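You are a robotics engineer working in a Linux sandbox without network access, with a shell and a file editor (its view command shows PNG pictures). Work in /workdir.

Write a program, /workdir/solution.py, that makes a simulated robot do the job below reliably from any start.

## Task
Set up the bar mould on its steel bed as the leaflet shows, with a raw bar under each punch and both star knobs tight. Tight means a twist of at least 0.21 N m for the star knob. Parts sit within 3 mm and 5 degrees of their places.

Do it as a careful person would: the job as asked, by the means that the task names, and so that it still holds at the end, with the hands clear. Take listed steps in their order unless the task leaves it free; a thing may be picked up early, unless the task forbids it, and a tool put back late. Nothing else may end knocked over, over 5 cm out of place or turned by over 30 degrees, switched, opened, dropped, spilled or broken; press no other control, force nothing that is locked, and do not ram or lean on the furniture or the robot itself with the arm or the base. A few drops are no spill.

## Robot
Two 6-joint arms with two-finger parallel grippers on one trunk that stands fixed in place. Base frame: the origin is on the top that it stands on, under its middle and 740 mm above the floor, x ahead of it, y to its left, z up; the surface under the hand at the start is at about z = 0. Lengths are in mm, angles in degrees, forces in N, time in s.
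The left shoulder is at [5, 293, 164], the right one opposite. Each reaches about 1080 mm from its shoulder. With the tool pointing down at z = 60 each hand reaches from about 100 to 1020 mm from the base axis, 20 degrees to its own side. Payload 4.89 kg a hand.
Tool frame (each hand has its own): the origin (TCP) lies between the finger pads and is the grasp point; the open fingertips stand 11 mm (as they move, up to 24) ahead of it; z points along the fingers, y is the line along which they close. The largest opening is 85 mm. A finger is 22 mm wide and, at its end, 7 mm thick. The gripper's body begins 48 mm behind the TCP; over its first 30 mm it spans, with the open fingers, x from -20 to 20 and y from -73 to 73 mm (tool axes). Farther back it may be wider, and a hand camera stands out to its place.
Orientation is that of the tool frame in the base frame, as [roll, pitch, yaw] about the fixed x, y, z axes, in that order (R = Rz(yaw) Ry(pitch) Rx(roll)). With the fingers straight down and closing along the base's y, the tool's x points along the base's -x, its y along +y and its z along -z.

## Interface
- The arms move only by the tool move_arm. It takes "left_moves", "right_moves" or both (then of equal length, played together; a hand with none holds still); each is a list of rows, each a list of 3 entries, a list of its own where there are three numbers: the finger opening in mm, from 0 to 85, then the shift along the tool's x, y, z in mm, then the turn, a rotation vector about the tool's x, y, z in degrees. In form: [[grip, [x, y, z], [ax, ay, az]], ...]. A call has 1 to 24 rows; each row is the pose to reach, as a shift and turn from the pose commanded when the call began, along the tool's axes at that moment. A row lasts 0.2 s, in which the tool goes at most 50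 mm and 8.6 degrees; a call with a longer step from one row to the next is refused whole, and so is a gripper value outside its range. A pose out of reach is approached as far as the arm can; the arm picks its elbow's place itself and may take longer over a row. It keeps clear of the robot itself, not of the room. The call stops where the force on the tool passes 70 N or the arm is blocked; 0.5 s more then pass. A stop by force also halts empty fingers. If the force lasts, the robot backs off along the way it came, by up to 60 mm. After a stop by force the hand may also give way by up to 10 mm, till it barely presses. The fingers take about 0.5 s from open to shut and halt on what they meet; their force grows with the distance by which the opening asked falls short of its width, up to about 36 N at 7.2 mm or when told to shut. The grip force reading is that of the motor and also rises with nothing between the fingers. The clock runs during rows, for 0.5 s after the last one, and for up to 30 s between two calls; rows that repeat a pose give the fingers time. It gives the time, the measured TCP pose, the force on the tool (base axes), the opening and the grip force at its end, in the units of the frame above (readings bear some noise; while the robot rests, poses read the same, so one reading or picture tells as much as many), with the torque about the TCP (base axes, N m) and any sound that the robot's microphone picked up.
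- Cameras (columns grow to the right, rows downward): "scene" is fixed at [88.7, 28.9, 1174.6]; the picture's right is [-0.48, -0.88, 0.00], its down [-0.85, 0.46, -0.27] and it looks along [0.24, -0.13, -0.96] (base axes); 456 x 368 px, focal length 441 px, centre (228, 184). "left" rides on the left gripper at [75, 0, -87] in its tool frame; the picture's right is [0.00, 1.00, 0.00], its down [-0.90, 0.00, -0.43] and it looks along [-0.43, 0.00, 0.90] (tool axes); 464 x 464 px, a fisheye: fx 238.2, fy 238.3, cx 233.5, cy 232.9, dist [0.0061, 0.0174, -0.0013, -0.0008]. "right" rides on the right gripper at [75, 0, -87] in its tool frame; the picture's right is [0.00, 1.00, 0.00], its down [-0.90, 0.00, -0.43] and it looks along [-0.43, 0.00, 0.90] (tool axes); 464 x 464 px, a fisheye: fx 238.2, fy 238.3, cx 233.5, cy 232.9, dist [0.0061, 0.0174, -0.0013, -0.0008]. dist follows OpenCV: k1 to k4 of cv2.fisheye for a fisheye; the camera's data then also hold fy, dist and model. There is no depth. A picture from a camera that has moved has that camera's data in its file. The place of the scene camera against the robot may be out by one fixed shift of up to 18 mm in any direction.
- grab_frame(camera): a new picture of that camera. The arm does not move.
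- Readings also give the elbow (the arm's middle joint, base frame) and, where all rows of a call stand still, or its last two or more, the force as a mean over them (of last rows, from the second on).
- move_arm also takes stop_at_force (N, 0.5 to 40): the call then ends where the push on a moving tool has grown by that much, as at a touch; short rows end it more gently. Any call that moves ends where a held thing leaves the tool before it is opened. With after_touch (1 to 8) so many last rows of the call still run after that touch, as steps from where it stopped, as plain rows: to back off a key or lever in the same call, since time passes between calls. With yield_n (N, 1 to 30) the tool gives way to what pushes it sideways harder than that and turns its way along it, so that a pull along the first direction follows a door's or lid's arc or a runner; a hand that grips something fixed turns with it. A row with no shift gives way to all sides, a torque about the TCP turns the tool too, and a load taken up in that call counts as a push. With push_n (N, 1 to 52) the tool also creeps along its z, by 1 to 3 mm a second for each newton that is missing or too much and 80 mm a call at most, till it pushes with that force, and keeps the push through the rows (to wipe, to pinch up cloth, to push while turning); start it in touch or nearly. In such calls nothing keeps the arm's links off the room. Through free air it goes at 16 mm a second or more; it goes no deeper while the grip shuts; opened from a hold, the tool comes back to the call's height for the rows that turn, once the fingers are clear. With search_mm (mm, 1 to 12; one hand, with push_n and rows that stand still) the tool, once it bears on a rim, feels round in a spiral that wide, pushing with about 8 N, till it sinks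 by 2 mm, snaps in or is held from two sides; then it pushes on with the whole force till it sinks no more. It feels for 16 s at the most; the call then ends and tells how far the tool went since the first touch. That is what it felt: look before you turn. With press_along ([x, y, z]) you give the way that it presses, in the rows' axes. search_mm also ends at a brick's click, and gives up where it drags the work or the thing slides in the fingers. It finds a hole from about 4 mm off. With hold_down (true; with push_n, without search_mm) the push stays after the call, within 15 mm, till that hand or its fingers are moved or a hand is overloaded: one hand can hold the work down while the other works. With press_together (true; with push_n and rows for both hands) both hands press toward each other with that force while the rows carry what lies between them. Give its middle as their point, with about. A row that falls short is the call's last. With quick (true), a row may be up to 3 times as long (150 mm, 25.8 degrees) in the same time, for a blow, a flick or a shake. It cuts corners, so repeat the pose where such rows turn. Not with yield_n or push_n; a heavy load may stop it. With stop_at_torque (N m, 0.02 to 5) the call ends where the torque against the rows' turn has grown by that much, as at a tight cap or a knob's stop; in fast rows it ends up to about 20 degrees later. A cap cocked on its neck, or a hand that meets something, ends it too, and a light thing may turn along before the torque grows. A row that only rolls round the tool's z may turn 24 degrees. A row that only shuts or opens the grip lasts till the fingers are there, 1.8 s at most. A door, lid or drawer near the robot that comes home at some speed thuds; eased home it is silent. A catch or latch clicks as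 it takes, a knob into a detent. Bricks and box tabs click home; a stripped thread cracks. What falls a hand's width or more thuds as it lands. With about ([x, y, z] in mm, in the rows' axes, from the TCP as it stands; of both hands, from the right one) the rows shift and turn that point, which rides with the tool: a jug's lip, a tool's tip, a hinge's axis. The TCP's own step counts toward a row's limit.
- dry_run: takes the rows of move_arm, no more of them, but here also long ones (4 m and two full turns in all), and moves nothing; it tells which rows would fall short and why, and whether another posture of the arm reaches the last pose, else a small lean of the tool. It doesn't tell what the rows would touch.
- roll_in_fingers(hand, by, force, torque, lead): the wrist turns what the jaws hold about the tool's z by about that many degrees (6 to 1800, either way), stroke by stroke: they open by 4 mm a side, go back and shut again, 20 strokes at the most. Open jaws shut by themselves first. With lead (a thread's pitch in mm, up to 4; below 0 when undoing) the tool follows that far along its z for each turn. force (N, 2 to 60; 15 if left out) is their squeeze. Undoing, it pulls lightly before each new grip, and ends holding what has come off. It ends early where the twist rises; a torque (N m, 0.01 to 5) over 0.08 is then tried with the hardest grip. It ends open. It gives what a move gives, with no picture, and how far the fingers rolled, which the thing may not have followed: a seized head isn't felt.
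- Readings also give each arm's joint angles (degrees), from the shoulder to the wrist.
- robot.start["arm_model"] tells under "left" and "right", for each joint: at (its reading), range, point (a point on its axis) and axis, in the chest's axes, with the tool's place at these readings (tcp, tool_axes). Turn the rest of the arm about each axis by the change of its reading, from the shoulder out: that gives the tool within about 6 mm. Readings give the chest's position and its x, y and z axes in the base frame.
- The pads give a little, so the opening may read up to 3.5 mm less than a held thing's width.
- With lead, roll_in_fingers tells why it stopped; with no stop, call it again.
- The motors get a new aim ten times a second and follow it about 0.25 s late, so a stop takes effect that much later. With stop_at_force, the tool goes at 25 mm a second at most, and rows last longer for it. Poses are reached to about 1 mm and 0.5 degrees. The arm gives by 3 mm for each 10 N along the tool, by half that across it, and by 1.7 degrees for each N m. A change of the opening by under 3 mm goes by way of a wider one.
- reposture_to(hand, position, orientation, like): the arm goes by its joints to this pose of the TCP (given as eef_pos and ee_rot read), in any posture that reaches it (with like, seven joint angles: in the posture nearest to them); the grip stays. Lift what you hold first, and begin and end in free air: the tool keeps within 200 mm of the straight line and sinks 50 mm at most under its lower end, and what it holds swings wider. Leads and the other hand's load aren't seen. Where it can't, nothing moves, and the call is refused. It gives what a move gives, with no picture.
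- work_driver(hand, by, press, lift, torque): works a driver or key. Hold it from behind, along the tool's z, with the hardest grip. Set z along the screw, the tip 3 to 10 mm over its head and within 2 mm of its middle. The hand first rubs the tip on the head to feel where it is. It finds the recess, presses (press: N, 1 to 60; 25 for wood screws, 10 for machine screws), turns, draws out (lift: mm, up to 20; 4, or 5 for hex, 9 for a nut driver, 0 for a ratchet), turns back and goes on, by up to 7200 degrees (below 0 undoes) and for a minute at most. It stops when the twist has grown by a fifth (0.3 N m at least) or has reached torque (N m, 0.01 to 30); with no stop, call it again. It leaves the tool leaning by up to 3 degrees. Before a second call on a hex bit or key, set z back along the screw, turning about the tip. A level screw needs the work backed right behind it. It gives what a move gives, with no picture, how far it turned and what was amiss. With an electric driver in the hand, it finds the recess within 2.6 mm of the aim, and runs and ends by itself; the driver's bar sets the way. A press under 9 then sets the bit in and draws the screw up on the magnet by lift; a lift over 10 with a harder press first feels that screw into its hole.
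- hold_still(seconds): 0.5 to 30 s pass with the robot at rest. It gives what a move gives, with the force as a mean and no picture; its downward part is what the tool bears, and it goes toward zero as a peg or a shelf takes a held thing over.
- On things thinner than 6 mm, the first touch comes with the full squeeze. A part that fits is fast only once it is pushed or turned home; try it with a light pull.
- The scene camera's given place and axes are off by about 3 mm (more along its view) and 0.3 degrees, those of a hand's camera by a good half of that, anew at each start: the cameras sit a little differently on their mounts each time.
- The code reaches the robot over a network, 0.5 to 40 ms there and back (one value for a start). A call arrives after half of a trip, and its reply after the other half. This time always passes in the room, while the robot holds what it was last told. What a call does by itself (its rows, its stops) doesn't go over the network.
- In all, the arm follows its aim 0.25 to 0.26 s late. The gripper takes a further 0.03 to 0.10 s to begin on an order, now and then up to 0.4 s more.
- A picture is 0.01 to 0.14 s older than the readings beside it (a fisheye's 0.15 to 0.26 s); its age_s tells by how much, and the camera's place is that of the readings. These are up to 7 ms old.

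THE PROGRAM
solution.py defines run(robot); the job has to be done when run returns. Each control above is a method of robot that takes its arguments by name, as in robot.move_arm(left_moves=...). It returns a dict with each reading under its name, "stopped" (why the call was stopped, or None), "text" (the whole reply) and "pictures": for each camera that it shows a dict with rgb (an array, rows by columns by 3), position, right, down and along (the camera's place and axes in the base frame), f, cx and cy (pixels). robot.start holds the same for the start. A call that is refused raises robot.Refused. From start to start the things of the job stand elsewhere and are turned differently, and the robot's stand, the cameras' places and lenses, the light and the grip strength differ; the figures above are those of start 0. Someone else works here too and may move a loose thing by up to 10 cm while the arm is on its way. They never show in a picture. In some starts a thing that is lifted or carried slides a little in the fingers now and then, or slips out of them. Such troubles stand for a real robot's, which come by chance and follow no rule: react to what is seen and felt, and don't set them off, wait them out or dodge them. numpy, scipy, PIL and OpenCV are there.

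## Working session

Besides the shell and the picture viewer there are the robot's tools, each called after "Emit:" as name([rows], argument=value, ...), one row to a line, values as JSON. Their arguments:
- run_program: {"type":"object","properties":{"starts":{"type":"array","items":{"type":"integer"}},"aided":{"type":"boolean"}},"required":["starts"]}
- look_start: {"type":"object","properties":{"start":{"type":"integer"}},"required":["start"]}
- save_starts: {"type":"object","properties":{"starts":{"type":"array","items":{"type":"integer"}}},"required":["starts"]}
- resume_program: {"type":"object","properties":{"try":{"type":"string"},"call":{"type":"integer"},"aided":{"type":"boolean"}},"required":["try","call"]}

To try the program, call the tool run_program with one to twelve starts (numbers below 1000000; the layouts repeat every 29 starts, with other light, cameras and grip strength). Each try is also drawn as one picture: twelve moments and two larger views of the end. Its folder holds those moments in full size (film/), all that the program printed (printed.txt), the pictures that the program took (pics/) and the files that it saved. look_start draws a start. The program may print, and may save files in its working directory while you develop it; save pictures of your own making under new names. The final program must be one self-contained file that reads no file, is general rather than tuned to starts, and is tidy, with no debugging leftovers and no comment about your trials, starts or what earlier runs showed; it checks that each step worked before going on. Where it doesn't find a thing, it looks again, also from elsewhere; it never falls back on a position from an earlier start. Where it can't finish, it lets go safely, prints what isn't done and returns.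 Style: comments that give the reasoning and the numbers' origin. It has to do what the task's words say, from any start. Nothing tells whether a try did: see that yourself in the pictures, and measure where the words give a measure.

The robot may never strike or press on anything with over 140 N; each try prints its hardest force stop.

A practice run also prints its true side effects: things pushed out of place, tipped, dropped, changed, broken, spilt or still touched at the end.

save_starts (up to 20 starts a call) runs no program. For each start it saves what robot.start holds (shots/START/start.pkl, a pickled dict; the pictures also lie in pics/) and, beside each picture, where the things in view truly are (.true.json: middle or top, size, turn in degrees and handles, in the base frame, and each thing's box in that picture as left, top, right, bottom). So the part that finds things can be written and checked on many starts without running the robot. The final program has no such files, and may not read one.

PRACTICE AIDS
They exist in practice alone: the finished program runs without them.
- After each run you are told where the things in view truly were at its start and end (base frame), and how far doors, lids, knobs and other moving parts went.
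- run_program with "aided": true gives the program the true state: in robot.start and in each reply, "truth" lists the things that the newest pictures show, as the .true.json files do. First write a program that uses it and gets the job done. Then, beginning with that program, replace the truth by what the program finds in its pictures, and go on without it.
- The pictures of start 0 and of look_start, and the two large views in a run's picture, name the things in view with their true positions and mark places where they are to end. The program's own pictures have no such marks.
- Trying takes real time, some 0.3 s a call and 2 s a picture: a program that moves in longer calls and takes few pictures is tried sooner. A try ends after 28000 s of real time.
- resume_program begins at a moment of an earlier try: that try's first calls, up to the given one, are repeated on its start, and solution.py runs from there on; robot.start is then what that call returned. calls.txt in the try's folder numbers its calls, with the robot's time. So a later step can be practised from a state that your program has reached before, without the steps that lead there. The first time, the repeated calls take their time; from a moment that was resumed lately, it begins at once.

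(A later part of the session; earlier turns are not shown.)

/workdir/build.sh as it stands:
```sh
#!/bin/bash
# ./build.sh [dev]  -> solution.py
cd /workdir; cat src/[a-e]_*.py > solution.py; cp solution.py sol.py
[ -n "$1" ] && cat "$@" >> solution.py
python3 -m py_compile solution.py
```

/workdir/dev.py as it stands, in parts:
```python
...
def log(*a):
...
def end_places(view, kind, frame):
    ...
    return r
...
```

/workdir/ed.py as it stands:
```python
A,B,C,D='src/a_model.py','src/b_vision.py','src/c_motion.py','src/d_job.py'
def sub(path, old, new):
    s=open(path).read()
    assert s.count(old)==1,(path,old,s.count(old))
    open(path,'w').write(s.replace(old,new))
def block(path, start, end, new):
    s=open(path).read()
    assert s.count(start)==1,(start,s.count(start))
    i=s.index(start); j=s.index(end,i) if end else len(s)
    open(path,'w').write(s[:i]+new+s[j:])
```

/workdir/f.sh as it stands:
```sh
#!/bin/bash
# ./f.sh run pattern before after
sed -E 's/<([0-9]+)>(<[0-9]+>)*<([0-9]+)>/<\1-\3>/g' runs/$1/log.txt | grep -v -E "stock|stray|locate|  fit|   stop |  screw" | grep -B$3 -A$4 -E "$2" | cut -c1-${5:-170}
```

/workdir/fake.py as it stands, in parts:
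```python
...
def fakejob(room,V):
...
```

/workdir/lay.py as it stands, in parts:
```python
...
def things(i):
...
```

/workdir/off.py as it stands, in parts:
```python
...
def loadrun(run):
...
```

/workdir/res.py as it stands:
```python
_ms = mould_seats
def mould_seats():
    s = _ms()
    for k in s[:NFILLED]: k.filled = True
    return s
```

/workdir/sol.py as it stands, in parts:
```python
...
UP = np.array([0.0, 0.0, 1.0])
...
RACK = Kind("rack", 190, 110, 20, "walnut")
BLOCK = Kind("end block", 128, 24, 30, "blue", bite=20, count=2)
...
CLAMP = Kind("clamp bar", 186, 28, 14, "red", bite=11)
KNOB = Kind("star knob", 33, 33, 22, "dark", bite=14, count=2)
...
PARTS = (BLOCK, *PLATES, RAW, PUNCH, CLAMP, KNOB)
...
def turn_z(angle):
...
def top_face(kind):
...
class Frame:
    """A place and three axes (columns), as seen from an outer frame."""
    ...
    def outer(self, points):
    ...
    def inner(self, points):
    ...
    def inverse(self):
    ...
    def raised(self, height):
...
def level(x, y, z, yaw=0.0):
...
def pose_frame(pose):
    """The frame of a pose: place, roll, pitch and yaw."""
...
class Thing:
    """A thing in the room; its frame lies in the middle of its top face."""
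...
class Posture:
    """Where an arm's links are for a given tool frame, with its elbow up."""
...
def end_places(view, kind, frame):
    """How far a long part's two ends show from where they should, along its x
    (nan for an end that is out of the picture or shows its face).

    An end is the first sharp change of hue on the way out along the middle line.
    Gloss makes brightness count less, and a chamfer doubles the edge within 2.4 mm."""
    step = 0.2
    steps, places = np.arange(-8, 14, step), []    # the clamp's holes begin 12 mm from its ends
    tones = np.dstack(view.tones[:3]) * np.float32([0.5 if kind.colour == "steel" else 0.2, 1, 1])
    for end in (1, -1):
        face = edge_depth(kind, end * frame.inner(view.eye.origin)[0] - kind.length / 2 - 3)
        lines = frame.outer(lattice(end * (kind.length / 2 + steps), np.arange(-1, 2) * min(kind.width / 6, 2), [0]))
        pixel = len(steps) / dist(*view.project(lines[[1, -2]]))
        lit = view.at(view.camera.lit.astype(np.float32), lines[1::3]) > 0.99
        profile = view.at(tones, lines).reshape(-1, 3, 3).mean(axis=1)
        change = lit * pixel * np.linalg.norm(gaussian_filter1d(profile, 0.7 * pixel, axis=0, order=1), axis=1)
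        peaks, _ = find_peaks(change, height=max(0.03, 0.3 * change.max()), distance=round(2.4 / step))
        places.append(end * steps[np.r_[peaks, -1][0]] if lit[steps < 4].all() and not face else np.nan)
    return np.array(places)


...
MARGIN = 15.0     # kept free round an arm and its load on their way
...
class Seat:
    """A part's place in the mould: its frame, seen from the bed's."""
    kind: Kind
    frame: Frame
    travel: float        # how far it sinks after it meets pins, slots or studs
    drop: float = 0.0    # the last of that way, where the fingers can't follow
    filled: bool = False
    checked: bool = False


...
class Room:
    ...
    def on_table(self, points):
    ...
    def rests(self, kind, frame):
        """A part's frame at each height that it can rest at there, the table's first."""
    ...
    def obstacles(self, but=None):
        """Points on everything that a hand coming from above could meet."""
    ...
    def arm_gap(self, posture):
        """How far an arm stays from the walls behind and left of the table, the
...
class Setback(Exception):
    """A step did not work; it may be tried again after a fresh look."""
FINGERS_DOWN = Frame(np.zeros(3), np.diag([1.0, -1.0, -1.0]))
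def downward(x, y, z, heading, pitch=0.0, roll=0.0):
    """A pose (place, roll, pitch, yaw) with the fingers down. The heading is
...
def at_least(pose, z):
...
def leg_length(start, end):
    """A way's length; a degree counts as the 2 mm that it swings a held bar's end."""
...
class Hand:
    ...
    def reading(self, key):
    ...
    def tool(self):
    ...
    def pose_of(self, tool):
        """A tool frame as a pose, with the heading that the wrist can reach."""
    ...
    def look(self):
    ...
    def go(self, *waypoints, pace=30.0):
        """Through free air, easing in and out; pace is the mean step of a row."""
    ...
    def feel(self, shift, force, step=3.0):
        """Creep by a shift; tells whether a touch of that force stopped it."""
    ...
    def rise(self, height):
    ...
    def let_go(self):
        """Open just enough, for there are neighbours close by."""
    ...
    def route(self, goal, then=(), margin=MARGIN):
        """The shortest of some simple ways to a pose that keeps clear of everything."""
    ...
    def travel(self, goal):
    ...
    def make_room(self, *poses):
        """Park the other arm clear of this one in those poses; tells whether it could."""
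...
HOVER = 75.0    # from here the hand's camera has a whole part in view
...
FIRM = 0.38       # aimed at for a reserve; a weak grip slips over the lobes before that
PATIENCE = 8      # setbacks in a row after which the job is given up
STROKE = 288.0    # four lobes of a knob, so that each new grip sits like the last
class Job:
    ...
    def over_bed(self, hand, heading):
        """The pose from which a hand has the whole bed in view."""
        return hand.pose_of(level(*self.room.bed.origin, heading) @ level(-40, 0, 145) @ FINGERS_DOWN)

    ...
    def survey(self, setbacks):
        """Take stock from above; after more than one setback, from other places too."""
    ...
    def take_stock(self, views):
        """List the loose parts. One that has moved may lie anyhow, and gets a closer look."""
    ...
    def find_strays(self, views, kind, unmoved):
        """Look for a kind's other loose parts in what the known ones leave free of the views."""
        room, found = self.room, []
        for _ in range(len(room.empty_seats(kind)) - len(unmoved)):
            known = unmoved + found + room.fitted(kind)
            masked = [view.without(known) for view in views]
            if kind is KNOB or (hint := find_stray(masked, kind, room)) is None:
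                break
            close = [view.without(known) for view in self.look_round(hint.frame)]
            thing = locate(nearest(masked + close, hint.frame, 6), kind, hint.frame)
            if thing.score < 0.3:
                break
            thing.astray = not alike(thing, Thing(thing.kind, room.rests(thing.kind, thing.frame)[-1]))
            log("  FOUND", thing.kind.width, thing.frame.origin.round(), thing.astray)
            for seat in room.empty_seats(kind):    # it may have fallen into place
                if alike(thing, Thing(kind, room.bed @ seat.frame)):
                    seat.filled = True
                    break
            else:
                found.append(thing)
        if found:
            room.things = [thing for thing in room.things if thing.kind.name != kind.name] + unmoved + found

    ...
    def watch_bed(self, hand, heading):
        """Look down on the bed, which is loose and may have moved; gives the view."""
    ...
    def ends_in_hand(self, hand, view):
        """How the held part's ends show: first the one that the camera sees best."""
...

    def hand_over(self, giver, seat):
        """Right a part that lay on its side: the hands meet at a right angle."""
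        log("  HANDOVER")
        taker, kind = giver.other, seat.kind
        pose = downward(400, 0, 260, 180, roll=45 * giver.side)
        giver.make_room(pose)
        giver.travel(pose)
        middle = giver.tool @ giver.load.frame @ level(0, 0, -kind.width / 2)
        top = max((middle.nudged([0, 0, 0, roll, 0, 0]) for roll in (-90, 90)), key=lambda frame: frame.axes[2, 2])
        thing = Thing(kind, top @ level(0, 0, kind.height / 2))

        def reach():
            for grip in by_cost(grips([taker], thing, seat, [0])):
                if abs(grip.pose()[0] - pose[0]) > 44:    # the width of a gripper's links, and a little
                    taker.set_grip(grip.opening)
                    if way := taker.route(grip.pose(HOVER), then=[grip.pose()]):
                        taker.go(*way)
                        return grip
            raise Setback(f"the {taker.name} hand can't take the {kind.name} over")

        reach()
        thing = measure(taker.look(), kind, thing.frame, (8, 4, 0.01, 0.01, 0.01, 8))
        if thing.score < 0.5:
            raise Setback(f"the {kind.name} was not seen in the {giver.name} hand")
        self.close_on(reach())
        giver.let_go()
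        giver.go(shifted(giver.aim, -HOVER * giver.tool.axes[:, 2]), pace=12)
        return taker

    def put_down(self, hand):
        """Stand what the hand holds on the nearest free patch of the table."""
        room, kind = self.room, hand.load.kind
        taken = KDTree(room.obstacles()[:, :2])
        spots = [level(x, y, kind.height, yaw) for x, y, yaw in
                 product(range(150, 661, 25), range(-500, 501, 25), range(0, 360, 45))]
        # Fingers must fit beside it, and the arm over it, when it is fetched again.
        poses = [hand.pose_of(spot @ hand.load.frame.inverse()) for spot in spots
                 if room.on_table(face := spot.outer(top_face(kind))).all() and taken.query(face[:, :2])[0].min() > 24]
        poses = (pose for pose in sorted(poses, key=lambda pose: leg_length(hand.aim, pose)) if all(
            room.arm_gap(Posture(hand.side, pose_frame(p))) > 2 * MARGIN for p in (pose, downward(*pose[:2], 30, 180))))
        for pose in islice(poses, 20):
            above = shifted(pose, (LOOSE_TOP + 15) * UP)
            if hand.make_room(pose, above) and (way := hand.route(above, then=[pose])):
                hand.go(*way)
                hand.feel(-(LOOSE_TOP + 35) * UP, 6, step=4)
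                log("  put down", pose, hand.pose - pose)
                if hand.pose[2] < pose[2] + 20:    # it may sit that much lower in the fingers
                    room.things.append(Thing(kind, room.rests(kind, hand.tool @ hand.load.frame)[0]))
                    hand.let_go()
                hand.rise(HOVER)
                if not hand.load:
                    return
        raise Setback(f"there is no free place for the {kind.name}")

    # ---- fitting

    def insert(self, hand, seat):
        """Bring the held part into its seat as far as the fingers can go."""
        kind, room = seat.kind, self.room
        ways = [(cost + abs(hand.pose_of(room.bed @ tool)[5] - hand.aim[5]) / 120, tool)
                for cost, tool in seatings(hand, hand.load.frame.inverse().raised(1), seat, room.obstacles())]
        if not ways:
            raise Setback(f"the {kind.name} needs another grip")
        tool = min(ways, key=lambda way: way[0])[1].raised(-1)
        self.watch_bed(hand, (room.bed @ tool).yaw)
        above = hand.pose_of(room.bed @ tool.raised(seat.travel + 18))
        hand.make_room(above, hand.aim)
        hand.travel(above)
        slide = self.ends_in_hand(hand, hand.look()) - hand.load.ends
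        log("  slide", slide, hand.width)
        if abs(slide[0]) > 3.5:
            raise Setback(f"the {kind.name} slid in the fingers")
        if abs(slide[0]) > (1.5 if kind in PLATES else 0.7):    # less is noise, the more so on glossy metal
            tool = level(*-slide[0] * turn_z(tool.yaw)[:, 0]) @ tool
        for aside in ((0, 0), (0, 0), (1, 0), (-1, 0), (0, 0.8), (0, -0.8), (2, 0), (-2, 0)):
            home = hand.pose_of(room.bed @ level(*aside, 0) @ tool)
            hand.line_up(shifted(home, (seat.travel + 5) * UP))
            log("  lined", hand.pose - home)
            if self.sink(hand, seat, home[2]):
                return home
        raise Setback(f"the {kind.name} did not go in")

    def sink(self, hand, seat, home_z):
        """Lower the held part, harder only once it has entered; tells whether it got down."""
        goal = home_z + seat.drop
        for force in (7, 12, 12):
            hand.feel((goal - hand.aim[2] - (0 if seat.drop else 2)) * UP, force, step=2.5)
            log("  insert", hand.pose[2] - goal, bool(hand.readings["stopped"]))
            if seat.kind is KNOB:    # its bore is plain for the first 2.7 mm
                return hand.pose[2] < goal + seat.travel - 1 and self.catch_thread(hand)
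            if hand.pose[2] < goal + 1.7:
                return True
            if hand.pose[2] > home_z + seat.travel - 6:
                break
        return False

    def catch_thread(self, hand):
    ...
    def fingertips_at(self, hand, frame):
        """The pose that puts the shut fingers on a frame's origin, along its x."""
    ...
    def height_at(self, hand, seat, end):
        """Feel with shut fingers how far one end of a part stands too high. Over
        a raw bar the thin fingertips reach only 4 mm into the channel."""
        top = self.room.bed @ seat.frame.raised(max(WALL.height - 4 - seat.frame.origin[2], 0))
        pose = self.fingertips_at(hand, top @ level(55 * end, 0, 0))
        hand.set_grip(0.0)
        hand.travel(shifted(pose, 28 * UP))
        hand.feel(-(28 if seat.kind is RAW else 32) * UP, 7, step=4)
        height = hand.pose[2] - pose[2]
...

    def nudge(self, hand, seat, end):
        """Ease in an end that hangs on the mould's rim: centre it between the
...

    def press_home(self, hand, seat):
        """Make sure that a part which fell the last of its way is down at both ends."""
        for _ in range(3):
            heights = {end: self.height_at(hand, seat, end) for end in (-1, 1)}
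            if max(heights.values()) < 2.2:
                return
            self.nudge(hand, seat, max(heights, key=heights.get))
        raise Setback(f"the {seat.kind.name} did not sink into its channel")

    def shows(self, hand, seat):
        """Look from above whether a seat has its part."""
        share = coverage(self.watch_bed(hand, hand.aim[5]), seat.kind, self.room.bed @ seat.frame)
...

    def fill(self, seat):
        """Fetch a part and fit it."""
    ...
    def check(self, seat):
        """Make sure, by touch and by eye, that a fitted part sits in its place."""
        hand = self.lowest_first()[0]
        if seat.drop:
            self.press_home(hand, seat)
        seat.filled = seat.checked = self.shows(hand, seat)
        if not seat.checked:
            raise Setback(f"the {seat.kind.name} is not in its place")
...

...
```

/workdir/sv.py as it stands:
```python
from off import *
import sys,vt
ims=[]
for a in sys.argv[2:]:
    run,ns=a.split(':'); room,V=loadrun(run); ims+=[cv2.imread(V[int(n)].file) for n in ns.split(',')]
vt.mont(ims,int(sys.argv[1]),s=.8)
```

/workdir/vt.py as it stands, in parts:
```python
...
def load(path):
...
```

```bash
cd /workdir && ./f.sh 033_start26 "SEAT side wall" 0 9 | grep -v -E "lined|insert" | head -70; ./f.sh 033_start16 "slide \[-3" 6 3;  ./f.sh 033_start16 "did not go in" 3 2
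```

```text
SEAT side wall 316.90 339 40
<55>  sight side wall [480.75 329.42  30.  ] 75.94 [1.   1.   0.   0.93] 0.98 0.61
  sight side wall [480.34 327.76  38.  ] 75.94 [1.   1.   1.   0.83] 0.98 0.46
  sight side wall [471.5  337.36   8.  ] 75.95 [0.   0.04 0.   1.  ] 0.00 0.33
  sight side wall [479.31 330.5   28.  ] 75.89 [1.   0.02 0.   0.47] 0.98 0.22
  grip left [-30.     0.    10.48] [473.05 298.66  48.48 180.    -0.    75.94] 20 321.60
  closed 8.10 38.9 [-0.75  0.54 -0.58 -0.1   0.   -0.04]
<56>  held [ 1.  -0.8] 8.10
<57>  bed [ 0.18 -0.07  0.  ] -0.01 [1.   0.97 1.   1.  ]
<58>  slide [-3.  -2.4] 8.10
--
SEAT side wall 446.40 489 52
<67>  sight side wall [443.51 339.51  30.  ] 75.83 [1.   1.   0.   0.85] 0.98 0.49
  sight side wall [443.04 337.56  38.  ] 75.85 [1.   0.93 1.   0.78] 0.98 0.37
  sight side wall [443.8  344.43   8.  ] 66.89 [0.   0.14 0.   0.15] 0.32 0.08
  sight side wall [450.14 333.81  28.  ] 79.81 [0.35 0.25 0.   0.04] 0.16 0.08
  grip left [-30.     0.    10.48] [435.7  308.47  48.48 180.    -0.    75.85] 20 460.90
  closed 8.10 38.9 [-0.5   0.73  0.22  0.    0.   -0.05]
<68>  held [-0.2 -2. ] 8.10
<69>  bed [ 0.05 -0.19 -0.  ] -0.06 [1.   0.99 1.   1.  ]
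<70>  slide [0.6 0.6] 8.10
--
SEAT side wall 484.90 531 55
<72>  sight side wall [427.69 -76.17  30.  ] 0.06 [1.   0.73 1.   0.6 ] 0.98 0.09
  sight side wall [433.19 -87.55   8.  ] 0.00 [0.   1.   0.   0.17] 0.00 0.48
  grip right [-30.     0.    10.48] [397.69 -76.2   40.48 180.    -0.   360.06] 20 499.80
  closed 7.80 38.8 [-0.59  0.2  -0.48  0.    0.3  -0.16]
<73>  held [ 0.4 -0.4] 7.80
<74>  bed [-0.09 -0.15 -0.  ] 0.17 [1. 1. 1. 1.]
<75>  slide [-4.2 -3.8] 7.80
SETBACK the side wall slid in the fingers
  put down [380.59 250.    40.   180.     0.   180.  ] [ 0.81 -0.9   1.1  -0.1  -0.7   0.  ]
SEAT side wall 561.00 613 67
<84>  sight side wall [350.89 249.13  30.  ] 0.19 [1.   0.43 1.   0.73] 0.98 0.17
  sight side wall [345.45 237.57   8.  ] 0.33 [0. 1. 0. 0.] 0.00 0.37
  grip left [30.   -0.   10.48] [380.89 249.23  40.48 180.    -0.   180.19] 20 574.50
  closed 8.30 38.6 [ 0.61 -0.33  0.02 -0.    0.1  -0.09]
<85>  held [ 0.2 -0.2] 8.30
<86>  bed [-0.04  0.12  0.  ] -0.07 [1.   0.99 1.   0.97]
<87>  slide [-2.8 -1.8] 8.30
--
SEAT side wall 796.50 881 101
<112>  grip right [30.   -0.   10.48] [458.84 -80.77  38.33 149.64  -0.45 179.83] 16 805.30
  closed 7.80 38.6 [ 0.06 -0.73  0.47  0.06 -0.15  0.07]
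<113>  held [-1.6  0.8] 7.80
  put down [455.06 -75.    41.26 180.     0.   180.  ] [ 0.74  0.3   2.34 -0.2  -0.4  -0.1 ]
<114>  sight side wall [425.79 -74.66  30.  ] 0.01 [1.   0.45 1.   0.35] 0.97 0.18
  sight side wall [420.   -86.13   8.  ] 0.04 [0.   1.   0.   0.13] 0.00 0.44
  grip right [30.   -0.   10.48] [455.79 -74.65  40.48 180.    -0.   180.01] 20 827.10
  closed 7.60 38.9 [-0.99  0.85  1.02 -0.1   0.1   0.39]
<115>  held [ 0.6 -0.2] 7.60
--
SEAT side wall 964.10 1039 138
<140>  grip left [-60.     0.    10.48] [365.6  -81.09  39.05 210.52   0.57   0.37] 16 978.50
  closed 7.90 38.6 [-1.5  -0.11 -0.15  0.18  0.03 -0.07]
<141>  held [1.4 nan] 7.90
  put down [363.5  -75.    40.39 180.     0.     0.  ] [ 0.6  -0.2   2.31  0.    0.    0.  ]
<142>  sight side wall [424.46 -74.97  30.  ] -0.28 [1.   0.47 1.   0.77] 0.98 0.35
  sight side wall [429.78 -85.69   8.  ] 0.00 [0.   0.92 0.   0.13] 0.00 0.18
  grip left [-30.     0.    10.48] [394.46 -74.82  40.48 180.    -0.    -0.28] 20 1001.60
  closed 8.10 38.3 [ 0.64 -0.58 -0.98 -0.    0.1   0.18]
<143>  held [ 1.4 -1.4] 8.10
  sight brass divider [425.92 272.35   4.  ] 88.43 [1.   0.98 1.   0.  ] 0.00 0.50
  sight brass divider [426.39 276.44  24.  ] 88.41 [0.   0.98 1.   0.  ] 0.00 0.51
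  grip left [15.   -0.   10.39] [414.26 299.88  48.39 180.     0.   268.45] 16 591.10
  closed 4.00 36.8 [-0.26  0.02  0.51 -0.    0.2  -0.15]
<85>  held [ 0.  -0.4] 4.00
<86>  bed [-0.02 -0.04 -0.  ] -0.12 [1.   0.99 1.   0.99]
<87>  slide [-3.   0.6] 4.00
  lined [-0.17  0.33 35.2   0.01  0.    0.08]
  insert 9.40 True
  insert 3.70 True
  insert 15.50 True
  insert 15.50 True
  insert 15.60 True
SETBACK the brass divider did not go in
  put down [260.62  85.62  40.9  180.     0.   225.  ] [-0.02  0.68 15.1  -0.1  -0.3   0.1 ]
SEAT brass divider 758.70 826 102
```

```bash
cd /workdir && ./f.sh 033_start31 "held up" 16 6; ./f.sh 033_start31 "SLIP" 6 1;  ./f.sh 033_start31 "SEAT clamp" 0 30 | grep -v lined | head -40
```

```text
  shows 0.97
SEAT end block 137.00 149 16
<21>  sight end block [ 41.56 276.42  30.  ] 90.87 [nan  1.  1.  1.] 0.95 0.72
  sight end block [ 43.93 278.74  24.  ] 85.48 [ nan 0.34 0.9  0.3 ] 0.95 0.24
  grip right [-60.     0.     4.13] [ 42.47 216.43  34.13 180.     0.   270.87] 36 146.40
  closed 24.10 34.6 [ 0.63  0.17  0.67  0.   -0.   -0.17]
<22>  held [-13.8   nan] 24.10
SETBACK the fingers missed the end block
  FOUND 24 [ 41. 277.  26.] False
SEAT end block 211.70 226 33
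<32>  sight end block [ 41.61 276.44  30.  ] 91.07 [nan  1.  1.  1.] 0.96 0.75
  sight end block [ 42.71 282.22  24.  ] 86.43 [ nan 0.34 0.9  0.33] 0.96 0.21
  grip right [-6.25  0.    6.16] [ 41.72 270.2   36.16 180.    15.   271.07] 36 225.90
  closed 24.00 34.7 [ 0.28 -0.7  -0.96  0.1  -0.    0.13]
<33>  held [-1.6  nan] 24.00
<34>  bed [-0.57 -1.19 -0.  ] 0.08 [1. 1. 1. 1.]
SETBACK the right arm was held up (short of its goal)
  put down [250.   -81.95  35.2  180.    15.   270.  ] [-0.6   0.05 42.9   0.2   0.   -0.2 ]
  put down [250.   -68.05  35.2  180.    15.    90.  ] [-0.7  -0.75 42.7  -0.1   0.1   0.  ]
  put down [220.09 -70.09  35.2  180.    15.   135.  ] [-0.29 -0.11 42.    0.    0.2   0.  ]
  put down [229.91 -79.91  35.2  180.    15.   315.  ] [ 1.29  0.11 41.8   0.    0.2   0.  ]
  put down [175.   143.05  35.2  180.    15.   270.  ] [ 2.6  -0.05 41.4  -0.1   0.1   0.1 ]
  put down [170.09 145.09  35.2  180.    15.   225.  ] [ 1.21  0.21 41.5   0.2   0.5   0.2 ]
SETBACK there is no free place for the end block
  put down [ 420.09 -470.09   35.2   180.     15.    135.  ] [-0.09 -1.21 31.6  -0.1   0.    0.  ]
  put down [ 425.   -468.05   35.2   180.     15.     90.  ] [-1.5  -0.45 31.2   0.3  -0.2   0.3 ]
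  put down [ 418.05 -475.     35.2   180.     15.    180.  ] [-0.15 -0.1  30.8   0.1   0.4  -0.3 ]
  put down [ 418.05 -450.     35.2   180.     15.    180.  ] [ 0.65  0.2  30.8   0.3  -0.1   0.1 ]
  put down [ 400.   -468.05   35.2   180.     15.     90.  ] [ 0.    0.25 30.1  -0.1   0.    0.  ]
   SLIP 141 -> [ 444. -476.   90.] 4.50 stopped in row 18 
SETBACK the end block slipped out of the fingers
SEAT clamp bar 1269.10 1297 103
<130>  sight clamp bar [148.88  39.59  14.  ] 177.49 [1. 1. 1. 1.] 0.94 0.91
  sight clamp bar [146.71  45.51  28.  ] 177.46 [0.   0.   1.   0.94] 0.91 0.44
  grip left [15.   -0.   12.87] [133.89  40.25  26.87 180.     0.    -2.51] 40 1283.60
  closed 28.30 34.5 [ 0.11  0.35  0.03 -0.   -0.1   0.01]
<131>  held [ 0.2 -0.6] 28.30
<132>  bed [-0.24  0.03 -0.  ] -0.18 [1. 1. 1. 1.]
<133>  slide [-1.4 -1. ] 28.30
  insert 24.20 True
  insert 24.90 True
  insert 2.20 True
  insert 1.90 True
  insert 1.80 False
  insert 2.50 True
  insert 2.00 False
  insert 2.00 False
  insert 2.20 True
  insert 1.90 True
  insert 1.80 False
  insert 25.00 True
  insert 24.90 True
  insert 24.60 True
SETBACK the clamp bar did not go in
--
SEAT clamp bar 1380.10 1408 110
<142>  sight clamp bar [250.89 -25.09  14.  ] 89.99 [1. 1. 1. 1.] 0.94 0.94
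  sight clamp bar [256.59 -27.88  28.  ] 90.47 [1.   0.   0.   0.92] 0.91 0.26
  grip right [-15.     0.    12.87] [250.88 -40.09  26.87 180.     0.    89.99] 40 1388.90
  closed 28.10 34.4 [ 0.02 -0.21 -0.57  0.1  -0.1   0.01]
<143>  held [ 0.  -0.8] 28.10
<144>  bed [ 0.22 -0.07 -0.  ] 0.05 [1. 1. 1. 1.]
<145>  slide [-0.2  0.2] 28.10
  insert 0.10 False
<146>  bed [-0.19 -0.31 -0.  ] 0.17 [1.   0.88 1.   0.84]
  shows 0.83
SEAT star knob 1412.20 1436 112
<147>  sight star knob [236.81 148.1   22.  ] 33.86 [ 1. nan nan nan] 0.96 0.79
  grip left [ 0.    0.   13.64] [236.81 148.1   35.64 180.    -0.   285.86] 45 1426.30
  closed 32.60 35.4 [ 0.29 -0.7   0.16  0.   -0.2  -0.36]
<148>  held [0. 0.] 32.60
```

```bash
cd /workdir && python3 sv.py 4 033_start31:21,22,33,34 033_start26:56,58,73,75 033_start16:85,87 033_start31:131,133
cat > t13.py <<'E'
import glob,re
for r in sorted(glob.glob('runs/0[23]*')):
    if int(r[5:8])<27: continue
    try: L=re.sub(r'<\d+>','',open(r+'/log.txt').read()).split('\n')
    except: continue
    for i,l in enumerate(L):
        if l.startswith('SEAT'): seat=l[5:].rsplit(' ',3)[0]
        if l.startswith('  grip'): g=re.findall(r'\[([^\]]*)\]',l); off=g[0].split()[0]; tilt=g[1].split()[4]
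        if l.startswith('  slide'):
            s=re.findall(r'\[([^\]]*)\]',l)
            if not s: continue
            s=s[0].split()
            if abs(float(s[0]))>=1.0:
                out=[]
                for m in L[i+1:]:
                    if m.startswith(('SEAT','SETB')): out.append(m[:12] if m[2]=='T' else ''); break
                    if m.startswith('  lined'): out.append('|')
                    if m.startswith('  insert'): out.append(m.split()[1]+m.split()[2][0])
                    if m.startswith('  probe'): out.append('p'+m.split()[1])
                print(r[5:].replace('_start',':'),seat[-7:],off,tilt,*s,' '.join(out)[:70])
E
python3 t13.py
```

```text
028:0 de wall -30. -0. 1. 0. | -0.15T 
028:0 raw bar 15. 0. 6.2 -0.8 SETBACK the 
028:0 punch 15. 0. 2.8 -0.8 SETBACK the 
028:0 punch 15. 0. 3.6 2.8 SETBACK the 
028:1 raw bar 15. 0. 1. -0.6 | 0.20F p0.25 p0.08 
028:1 raw bar 15. 0. 1.2 -0.8 | -0.40F p-0.46 p-0.23 
028:3 raw bar 15. 0. 1.4 -1.2 | 0.71F p0.41 p0.51 
028:3 raw bar 30. -0. -10. -1.6 SETBACK the 
028:3 punch 15. 0. 2.4 -0.6 SETBACK the 
028:3 punch -15. -0. 3. 0.6 SETBACK the 
028:3 punch 15. -0. 3. -0.6 SETBACK the 
028:4 punch 15. -0. -1.4 -1.4 | 2.90F | 0.50F p-0.44 p-0.43 
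028:4 punch 15. -0. 2.8 -0.6 SETBACK the 
028:4 punch 15. 0. 1.6 -0.8 | -0.10F p-0.34 p-0.53 
028:4 punch 15. -0. 2.8 -0.6 SETBACK the 
028:4 punch 15. -0. 3. -0.6 SETBACK the 
028:4 punch 15. -0. 2.2 -0.6 SETBACK the 
029:11 divider -15. -0. -1.8 0.2 | 0.10F 
029:11 divider -15. -0. -1.8 -0.4 | 11.70T 11.70T 11.70T | 11.90T 11.80T 11.80T | 12.00T 11.80T 11.50T |
029:11 de wall -30. -0. 1.6 1.6 | -0.10F 
029:12 punch 15. 0. 1.6 0. | 4.54T | -0.26F p-0.75 p-0.52 
029:12 punch 15. -0. 1.4 -0.8 | 2.74T | 2.34T | 2.54F | 1.94F | 1.44F p3.35 p3.45 p3.25 SETBACK the 
029:12 punch -15. -0. 1.2 -11.6 SETBACK the 
029:6 raw bar 30. -0. -6. -9.2 SETBACK the 
029:6 punch 15. -0. 1.8 -0.4 | 3.70T | -0.70F p-0.44 p-0.33 
029:6 punch 15. -0. 1.2 0. | 4.00T | 3.30T | 1.90F | 1.20F p-0.34 p-0.43 
029:7 de wall -30. -0. 1.4 0.2 | 0.18T 
029:7 de wall -30. -0. 1.8 0.6 | 29.37T | 28.17T | -0.33F 
029:8 raw bar 15. -0. -1. -1.6 | -0.10F p-0.25 p-0.72 
029:8 raw bar 15. -0. -1. -1.2 | 0.20F p0.55 p0.48 
029:8 punch 15. -0. 1.4 -0.4 | -0.20F p-0.45 p-0.32 
029:9 de wall -30. -0. -4. -6.4 | 29.96T | 24.66T | 25.77T | 23.26T 1.46F 
029:9 raw bar 15. -0. -1.2 -1.8 | 0.54F p0.35 p-0.31 
029:9 punch 15. 0. 1.2 0.4 | 4.24T | 0.64F p-0.65 p-0.31 
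030:13 d block -45. -0. -5. 1.8 SETBACK the 
030:13 punch -30. -0. 1.2 -0.4 | 0.09F p-0.65 p-0.63 
030:18 de wall -30. -0. 1.2 1.4 | -0.30T 
030:18 raw bar 45. -0. 1.2 0.4 | 0.06F p0.34 p-0.27 
030:19 divider -15. 0. -1.4 -2.2 | 28.09T | 2.19T 2.09T 2.09T | 3.19T 2.19T 1.99F | 29.09T | 1.99T 1.99
030:19 de wall -30. -0. 1.4 0.4 | -0.03T 
030:19 amp bar 15. -0. -1.8 -3.2 | 26.00T | 25.00T | 24.30T | 24.30T | 24.90T | 5.70T 1.20F 
030:20 de wall -30. -0. 1.4 1. | 0.12F 
030:20 raw bar 30. -0. -2.4 -1.4 | -0.31F p12.14 p0.75 p0.34 p0.95 
030:23 d block 15. -0. -2.4 0. | 13.76T | 12.56T | 15.16T | 14.56T | 11.76T | 15.26T | 15.16T | 12.76
030:23 d block -15. 0. -2.2 0. | 11.95T | 11.95T | 14.05T | 12.95T | 0.15T 
030:23 de wall -30. -0. -1.2 0. | -0.09T 
030:23 de wall -30. -0. -1. 0. | 0.03T 
030:23 punch -15. -0. 1. 0.2 | 3.52T | 0.12F p-0.46 p-0.50 
030:26 d block 60. -0. 1. nan | 0.21T SETBACK ther
030:28 punch 15. -0. -1.2 -0.8 | 0.91F p-0.28 p-0.39 
030:31 d block -45.51 -40. -3.6 2.2 SETBACK the 
031:22 d block 15. -0. 2.4 0. | 13.54T | 12.44T | 14.15T | 11.84T | 2.74T -0.16F 
031:22 de wall 30. 0.47 4.4 9.4 SETBACK the 
032:1 de wall -30. -0. 1.2 0. | -0.13F 
032:3 raw bar 30. 0. -5.8 nan SETBACK the 
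032:4 de wall -30. -0. -1. -1. | 0.30T 
032:4 punch 15. -0. -1. -1. | 0.10F p-0.34 p-0.53 
032:5 de wall -30. -0. 1.4 -0.2 | 0.22F 
032:5 de wall -30. -0. -1.2 -0.4 | -0.07T 
032:7 de wall -30. -0. 1.2 0. | 0.29T 
032:7 de wall -30. -0. 1.4 -0.6 | 10.86T -0.14F 
033:15 divider -15. -0. 1. -0.4 | 0.07F 
033:15 raw bar 15. -0. -1. -0.8 | 0.63F p0.04 p0.99 
033:15 punch 15. -0. -1. 0.8 | -0.36F p-0.65 p-0.40 
033:16 divider -15. -0. -1. 1.6 | 1.70T 
033:16 divider 15. 0. -3. 0.6 | 9.40T 3.70T 3.30T | 15.70T 15.50T 15.50T | 15.20T 15.20T 15.30T | 15
033:26 de wall -30. -0. -3. -2.4 | 10.30T 10.20T 10.10T | 10.20T 10.10T 10.00T | 10.10T 10.10T 10.10T |
033:26 de wall -30. -0. -4.2 -3.8 SETBACK the 
033:26 de wall 30. -0. -2.8 -1.8 | 9.69T 9.79T 9.69T | 9.89T 9.79T 9.79T | 9.79T 9.69T 9.69T | 9.59T 9.
033:26 de wall -30. -0. -1.2 2.2 | 0.09F 
033:31 de wall -30. -0. 1.4 9.8 | 0.10T 
033:31 de wall -30. -0. 1.2 0. | 0.29F 
033:31 raw bar 15. -0. -1.2 -1.2 | -0.60F p-0.04 p-0.03 
033:31 amp bar 15. 0. -1.4 -1. | 24.20T | 24.90T | 2.20T 1.90T 1.80F | 2.50T 2.00F 2.00F | 2.20T 1.90
033:39 punch 15. -0. 1. 0.6 | 3.95T | 0.65F p-0.55 p-0.35 
033:41 raw bar 15. -0. -1. -1.2 | 0.70F p-0.28 p-0.01 
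033:42 de wall -30. -0. 1.2 0.2 | -0.36T 
033:42 punch -15. 0. -2.6 nan | 4.67T | 4.07T | 3.37T | 1.97F | 1.87F | 1.27F p15.52 p3.15 p-0.48 p-
```

View /workdir/v/m.png

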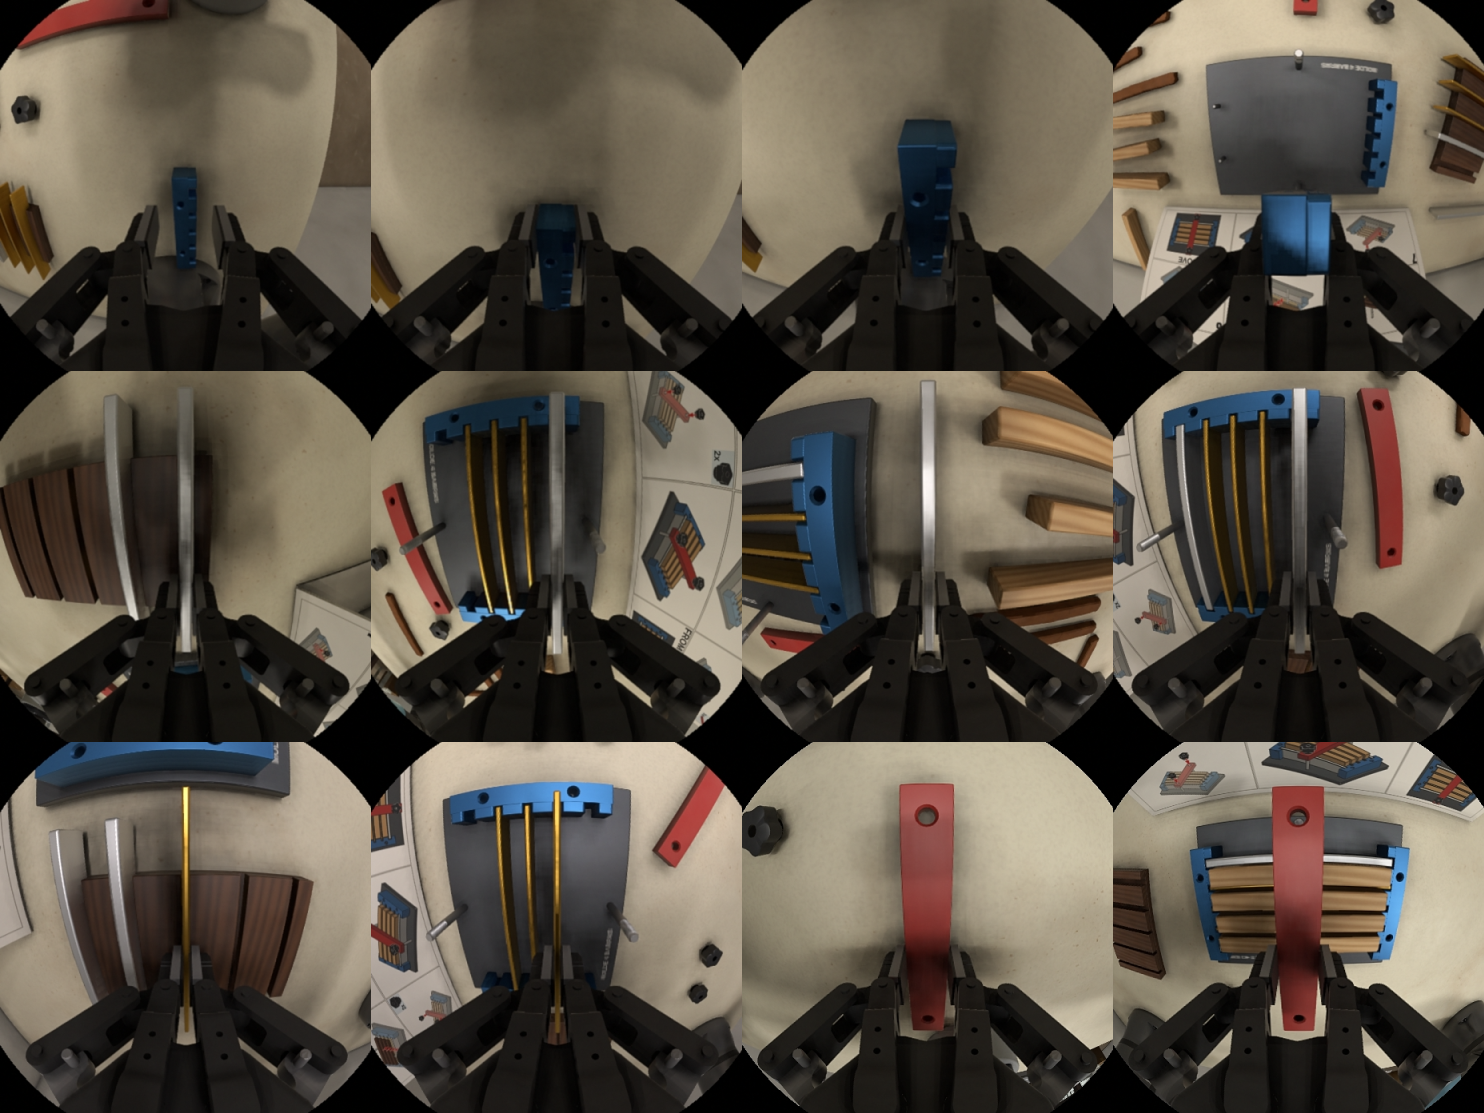

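```bash
cd /workdir && cp -r src src_033 && cat > e.py <<'E'
from ed import *
block(D,'''    def put_down(self, hand):''','''    # ---- fitting''','''    def put_down(self, hand):
        """Stand what the hand holds on the nearest free patch of the table."""
        room, kind = self.room, hand.load.kind
        taken = KDTree(room.obstacles()[:, :2])
        spots = [level(x, y, kind.height, yaw) for x, y, yaw in
                 product(range(150, 661, 25), range(-500, 501, 25), range(0, 360, 45))]
        # Fingers must fit beside it, and the arm over it, when it is fetched again.
        poses = [hand.pose_of(spot @ hand.load.frame.inverse()) for spot in spots
                 if room.on_table(face := spot.outer(top_face(kind))).all() and taken.query(face[:, :2])[0].min() > 24]
        poses = (pose for pose in sorted(poses, key=lambda pose: leg_length(hand.aim, pose)) if all(
            room.arm_gap(Posture(hand.side, pose_frame(p))) > 2 * MARGIN for p in (pose, downward(*pose[:2], 30, 180))))
        bumps = []    # where it touched too early
        for pose in islice((pose for pose in poses if all(dist(pose[:2], bump) > 60 for bump in bumps)), 20):
            above = at_least(pose, 150)
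            if hand.make_room(pose, above) and (way := hand.route(above, then=[pose])):
                hand.go(*way)
                hand.feel((pose[2] - above[2] - 20) * UP, 6, step=4)
                height = hand.pose[2] - pose[2]
                log("  put down", pose, hand.pose - pose, hand.reading("moment"))
                if height > kind.bite + 3:    # more than it can have slid down in the fingers
                    bumps.append(pose[:2])
                    if len(bumps) == 1:
                        hand.go(above)
                        continue
                    # The same elsewhere, so it hangs askew: trailing its low end lays it level.
                    along = turn_z(pose[5])[:, 0]
                    hand.feel(height * (along * np.sign(np.cross(hand.reading("moment"), UP) @ along + 1e-6) - UP), 25)
                    log("  put down level", hand.pose - pose)
                room.things.append(Thing(kind, room.rests(kind, hand.tool @ hand.load.frame)[0]))
                hand.let_go()
                hand.rise(HOVER)
                return
        raise Setback(f"there is no free place for the {kind.name}")

''')
block(D,'''        self.watch_bed(hand, (room.bed @ tool).yaw)''','''            home = hand.pose_of(''','''        self.check_hold(hand, self.watch_bed(hand, (room.bed @ tool).yaw))
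        above = hand.pose_of(room.bed @ tool.raised(seat.travel + 18))
        hand.make_room(above, hand.aim)
        hand.travel(above)
        self.check_hold(hand, hand.look())
        for aside in ((0, 0), (0, 0), (1, 0), (-1, 0), (0, 0.8), (0, -0.8), (2, 0), (-2, 0)):
''')
sub(D,'''    def hand_over(self, giver, seat):''','''    def check_hold(self, hand, view):
        """Up to 3.5 mm may be a trick of the light on a chamfer; a real slide that small is felt out."""
        log("  slide", self.ends_in_hand(hand, view) - hand.load.ends, hand.width)
        if abs(self.ends_in_hand(hand, view)[0] - hand.load.ends[0]) > 3.5:
            raise Setback(f"the {hand.load.kind.name} slid in the fingers")

    def hand_over(self, giver, seat):''')
sub(D,'''            if hand.pose[2] > home_z + seat.travel - 6:
                break
        return False
''','''            if hand.pose[2] > home_z + seat.travel - 6:
                return False
        return hand.pose[2] < goal + seat.kind.bite + 2    # it may have slid down in the fingers; a touch will tell
''')
sub(D,'''        pose = self.fingertips_at(hand, top @ level(55 * end, 0, 0))''','''        reach = 30 if seat.kind is CLAMP else 55    # pressed beyond the punches, the clamp would tip
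        pose = self.fingertips_at(hand, top @ level(reach * end, 0, 0))''')
block(D,'''    def press_home(self, hand, seat):''','''    def shows(''','''    def press_home(self, hand, seat):
        """Tells whether a part that was let go short of its seat is down at both ends."""
        for nudges_left in range(3 if seat.drop else 0, -1, -1):
            heights = {end: self.height_at(hand, seat, end) for end in (-1, 1)}
            if max(heights.values()) < 2.2:
                return True
            if nudges_left:
                self.nudge(hand, seat, max(heights, key=heights.get))
        return False

''')
sub(D,'''        seat.filled = True
        if seat.kind is KNOB:''','''        seat.filled, seat.guided = True, seat.kind is KNOB or hand.pose[2] < home[2] + SEATED
        if seat.kind is KNOB:''')
sub(D,'''            if hand.pose[2] < goal + 1.7:''','''            if hand.pose[2] < goal + SEATED:''')
sub(D,'''PATIENCE = 8 ''','''SEATED = 1.7      # a hand that ends this near its goal has brought its part all the way
PATIENCE = 8 ''')
sub(D,'''        if seat.drop:
            self.press_home(hand, seat)
        seat.filled = seat.checked = self.shows(hand, seat)
''','''        seat.filled = seat.checked = (seat.guided or self.press_home(hand, seat)) and self.shows(hand, seat)
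''')
sub(D,'''                    seat.filled = True
                    break''','''                    seat.filled, seat.guided = True, False
                    break''')
sub(C,'''    filled: bool = False
''','''    filled: bool = False
    guided: bool = False    # the fingers brought the part all the way down
''')
sub(D,'''        """The pose from which a hand has the whole bed in view."""
        return hand.pose_of(level(*self.room.bed.origin, heading) @ level(-40, 0, 145) @ FINGERS_DOWN)''','''        """The pose from which a hand has the whole bed in view, and its load is clear of the studs."""
        hang = hand.load.frame.outer(top_face(hand.load.kind))[:, 2].max() if hand.load else 0
        return hand.pose_of(level(*self.room.bed.origin, heading) @ level(-40, 0, max(145, 120 + hang)) @ FINGERS_DOWN)''')
sub(B,'''        places.append(end * steps[np.r_[peaks, -1][0]] if lit[steps < 4].all() and not face else np.nan)''','''        hidden = view.load and view.tool.inner(lines[0])[0] < -80    # behind the gripper's links
        places.append(np.nan if face or hidden or not lit[steps < 4].all() else end * steps[np.r_[peaks, -1][0]])''')
sub(B,"(nan for an end that is out of the picture or shows its face)","(nan for an end that is out of sight or shows its face)")
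E
python3 e.py && ./build.sh dev.py && cat > t14.py <<'E'
# would the hold check on the over-bed view give false alarms?
from off import *
import re,sys
K={k.name:k for k in PARTS}
for run in sorted(glob.glob('runs/033*')+glob.glob('runs/030*')):
    room,V=loadrun(run[5:]); f=open(run+'/ends.pkl','rb'); E=[]
    while True:
        try: E.append(pickle.load(f))
        except EOFError: break
    L=open(run+'/log.txt').read(); out=[]
    for m in re.finditer(r'<(\d+)>  held \[([^\]]*)\][^\n]*\n<(\d+)>  bed[^\n]*\n(?:<\d+>  slide \[([^\]]*)\])?',L):
        n,b=int(m[1]),int(m[3]); e=[e for e in E if e['n']==n]
        if not e: continue
        e=e[-1]; fr=V[n].tool.inverse()@Frame(*e['frame']); k=K[e['kind']]
        def ends(v):
            v.load=Thing(k,fr); r=end_places(v,k,v.tool@fr); r=r if fr.axes[0,0]>0 else -r[::-1]; return (r[::-1] if np.isnan(r[0]) else r)[0]
        d=ends(V[b])-ends(V[n])
        if not abs(d)<2.2: out.append((b,k.name,round(float(d),1),m[4]))
    print(run[5:],out)
E
python3 t14.py
```

```text
030_start13 [(33, 'end block', -5.0, '-5.   1.8'), (112, 'punch', 6.4, ' 0.2 -0.6'), (117, 'punch', 5.8, ' 0.6 -0.4'), (122, 'punch', nan, ' 1.2 -0.4')]
030_start15 []
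030_start18 [(78, 'punch', 6.6, '0.4 0.2'), (83, 'punch', 5.4, '0.2 0.2'), (88, 'punch', 3.8, '0.  0.6')]
030_start19 [(119, 'punch', 4.4, ' 0.2 -0.4')]
030_start20 [(78, 'raw bar', -2.6, '-2.4 -1.4'), (93, 'punch', 5.4, ' 0.2 -0.4')]
030_start21 [(106, 'punch', 4.6, ' 0.2 -0.8'), (111, 'clamp bar', nan, '0.2 0.4')]
030_start23 [(18, 'end block', -2.4, '-2.4  0. '), (35, 'end block', -2.2, '-2.2  0. '), (105, 'punch', 6.2, '-0.2 -0.4')]
030_start24 [(83, 'punch', 2.6, ' 0.2 -0.8')]
030_start26 []
030_start28 [(83, 'punch', 3.2, '-1.2 -0.8'), (88, 'punch', 3.6, '0.4 0. ')]
030_start31 [(141, 'end block', 14.2, '-3.6  2.2')]
030_start39 [(83, 'punch', 5.2, '0.4 2.6')]
033_start15 []
033_start16 [(86, 'brass divider', -3.0, '-3.   0.6')]
033_start26 [(74, 'side wall', -4.2, '-4.2 -3.8'), (86, 'side wall', -2.8, '-2.8 -1.8'), (154, 'raw bar', 3.0, ' 0.  -0.2'), (164, 'raw bar', -4.8, '  0.6 -15.2'), (179, 'punch', 2.6, ' 0.4 -0.2'), (184, 'punch', 2.4, '0.4 0. ')]
033_start31 [(34, 'end block', 3.8, None), (97, 'raw bar', 2.2, '0. 0.'), (122, 'punch', 3.0, ' 0.4 -0.8'), (127, 'punch', 4.0, '0.4 1.6')]
033_start39 [(100, 'punch', 6.0, '0.2 0. ')]
033_start40 []
033_start41 [(166, 'punch', 4.0, ' 0.2 -0.4'), (185, 'punch', 6.0, '-0.2  0.2')]
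033_start42 [(138, 'punch', 3.0, ' 0.4 -0.8'), (143, 'punch', nan, '-2.6  nan')]
```

```bash
cd /workdir && cat > e.py <<'E'
from ed import *
block(D,'''    def check_hold(self, hand, view):''','''    def hand_over(''','')
block(D,'''        self.check_hold(hand, self.watch_bed(''','''        for aside in''','''        self.watch_bed(hand, (room.bed @ tool).yaw)
        above = hand.pose_of(room.bed @ tool.raised(seat.travel + 18))
        hand.make_room(above, hand.aim)
        hand.travel(at_least(above, hand.aim[2]))
        early = hand.feel((above[2] - hand.aim[2]) * UP, 7, step=5)
        slide = self.ends_in_hand(hand, hand.look()) - hand.load.ends
        log("  slide", slide, hand.width, early)
        if early or abs(slide[0]) > 3.5:    # less may be the light on a chamfer; if not, it is felt out
            raise Setback(f"the {kind.name} slid in the fingers")
''')
E
python3 e.py && ./build.sh dev.py && grep -n -E "^[0-9]+ 2[23][0-9]\.[0-9] s" runs/033_start31/calls.txt | tail -14;  grep -n -E "^[0-9]+ 31[0-9]\.[0-9] s" runs/033_start26/calls.txt | tail -4
```

```text
135:135 222.4 s move_arm
136:136 225.9 s move_arm
137:137 226.0 s grab_frame
138:138 226.7 s dry_run
139:139 228.4 s move_arm
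140:140 229.4 s move_arm
141:141 231.3 s move_arm
142:142 232.6 s move_arm
143:143 232.6 s grab_frame
144:144 234.8 s move_arm
145:145 234.9 s dry_run
146:146 239.7 s move_arm
147:147 239.7 s grab_frame
148:148 239.9 s dry_run
232:232 316.9 s move_arm
233:233 316.9 s grab_frame
234:234 319.0 s move_arm
235:235 319.1 s dry_run
```

```bash
cd /workdir && cat > mkres.py <<'E'
from fake import *
sol.log=lambda *a:None
room,V=loadrun('033_start31'); room.bed=level(391,27,14,room.bed.yaw+1)
ms=[];f=open('runs/033_start31/views.pkl','rb')
for i in range(36): ms.append(pickle.load(f))
room.bed=level(*ms[35]['bed'])
job=fakejob(room,V); job.find_strays=lambda *a:None; job.take_stock(V[:8])
things=[(t.kind.name,*t.frame.origin.tolist(),float(t.frame.yaw)) for t in room.things if t.kind.name!='end block']
f=open('runs/033_start31/ends.pkl','rb')
while (e:=pickle.load(f))['n']!=33: pass
fr=V[33].tool.inverse()@Frame(*e['frame'])
F=lambda f:f'Frame(np.array({f.origin.tolist()}),np.array({f.axes.tolist()}))'
open('res.py','w').write(f'''
def run(robot):
    job=Job(robot); room=job.room; job.calibrated=True
    room.bed={F(room.bed)}; room.sheet={F(room.sheet)}; room.corner=np.array({room.corner.tolist()})
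    K={{k.name:k for k in (*PARTS,RACK)}}
    room.things=[Thing(K[t[0]],level(*t[1:])) for t in {things}]
    job.hands[0].camera.mount={F(V[0].camera.mount)}; job.hands[1].camera.mount={F(V[4].camera.mount)}
    room.seats[0].filled=room.seats[0].checked=True
    h=job.hands[1]; h.grip=0.0; h.load=Thing(BLOCK,{F(fr)},ends=np.array([-1.6,np.nan]))
    try: job.insert(h,room.seats[1])
    except Setback as t: log('SETBACK',t)
    job.tighten=lambda:setattr(job,'tight',True)
    job.survey(1); job.fill(room.seats[1]); room.seats[1].guided=False; job.check(room.seats[1])
    job.fill(room.seats[2]); room.seats[2].guided=False; job.check(room.seats[2])
''')
E
python3 mkres.py && ./build.sh dev.py res.py
```

```text
(no output)
```

Emit:
resume_program(try="033_start31", call=146)

```text
start 31: the program crashed; ended at 385 s after 93 calls; force stops 0; side effects: mould end1 is still touched; picture: runs/034_start31/film.png
truly, at the start (base frame, mm): steel mould bed middle [391.0, 28.0, 41.0], turned -90.0 degrees; slotted end block middle [42.0, 277.0, 15.0], turned 1.0 degrees; slotted end block middle [172.0, 244.0, 15.0], turned -171.0 degrees; brass divider middle [287.0, 318.0, 23.0], turned -100.0 degrees; brass divider middle [325.0, 311.0, 23.0], turned -100.0 degrees; brass divider middle [362.0, 304.0, 23.0], turned -100.0 degrees; thick side wall middle [400.0, 298.0, 23.0], turned -100.0 degrees; thick side wall middle [522.0, 350.0, 15.0], turned 89.0 degrees; raw paste bar middle [140.0, -100.0, 6.0], turned -82.0 degrees; wooden punch middle [351.0, -250.0, 16.0], turned -95.0 degrees; raw paste bar middle [199.0, -232.0, 6.0], turned -96.0 degrees; wooden punch middle [401.0, -268.0, 16.0], turned -88.0 degrees; raw paste bar middle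 [252.0, -287.0, 6.0], turned -87.0 degrees; wooden punch middle [452.0, -266.0, 16.0], turned -92.0 degrees; raw paste bar middle [307.0, -218.0, 6.0], turned -90.0 degrees; wooden punch middle [600.0, -328.0, 16.0], turned -11.0 degrees
truly, at the end (base frame, mm): steel mould bed middle [391.0, 28.0, 41.0], turned -90.0 degrees; slotted end block middle [387.0, -69.0, 49.0], turned -91.0 degrees; slotted end block middle [392.0, 123.0, 29.0], turned 90.0 degrees; brass divider middle [362.0, 304.0, 23.0], turned -100.0 degrees; thick side wall middle [400.0, 298.0, 23.0], turned -100.0 degrees; thick side wall middle [522.0, 350.0, 15.0], turned 89.0 degrees; raw paste bar middle [140.0, -100.0, 6.0], turned -82.0 degrees; wooden punch middle [351.0, -250.0, 16.0], turned -95.0 degrees; raw paste bar middle [199.0, -232.0, 6.0], turned -96.0 degrees; wooden punch middle [401.0, -268.0, 16.0], turned -88.0 degrees; raw paste bar middle [252.0, -287.0, 6.0], turned -87.0 degrees; wooden punch middle [452.0, -266.0, 16.0], turned -92.0 degrees; raw paste bar middle [307.0, -218.0, 6.0], turned -90.0 degrees; wooden punch middle [600.0, -328.0, 16.0], turned -11.0 degrees; red clamp bar middle [149.0, 36.0, 7.0], turned -93.0 degrees; star knob middle [48.0, -270.0, 11.0], turned 81.0 degrees
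Traceback (most recent call last):
  File "solution.py", line 1842, in run
    job.survey(1); job.fill(room.seats[1]); room.seats[1].guided=False; job.check(room.seats[1])
                   ~~~~~~~~^^^^^^^^^^^^^^^
  File "solution.py", line 1692, in fill
    home = self.insert(hand, seat)
  File "solution.py", line 1552, in insert
    raise Setback(f"the {kind.name} did not go in")
<run_path>.Setback: the end block did not go in
```

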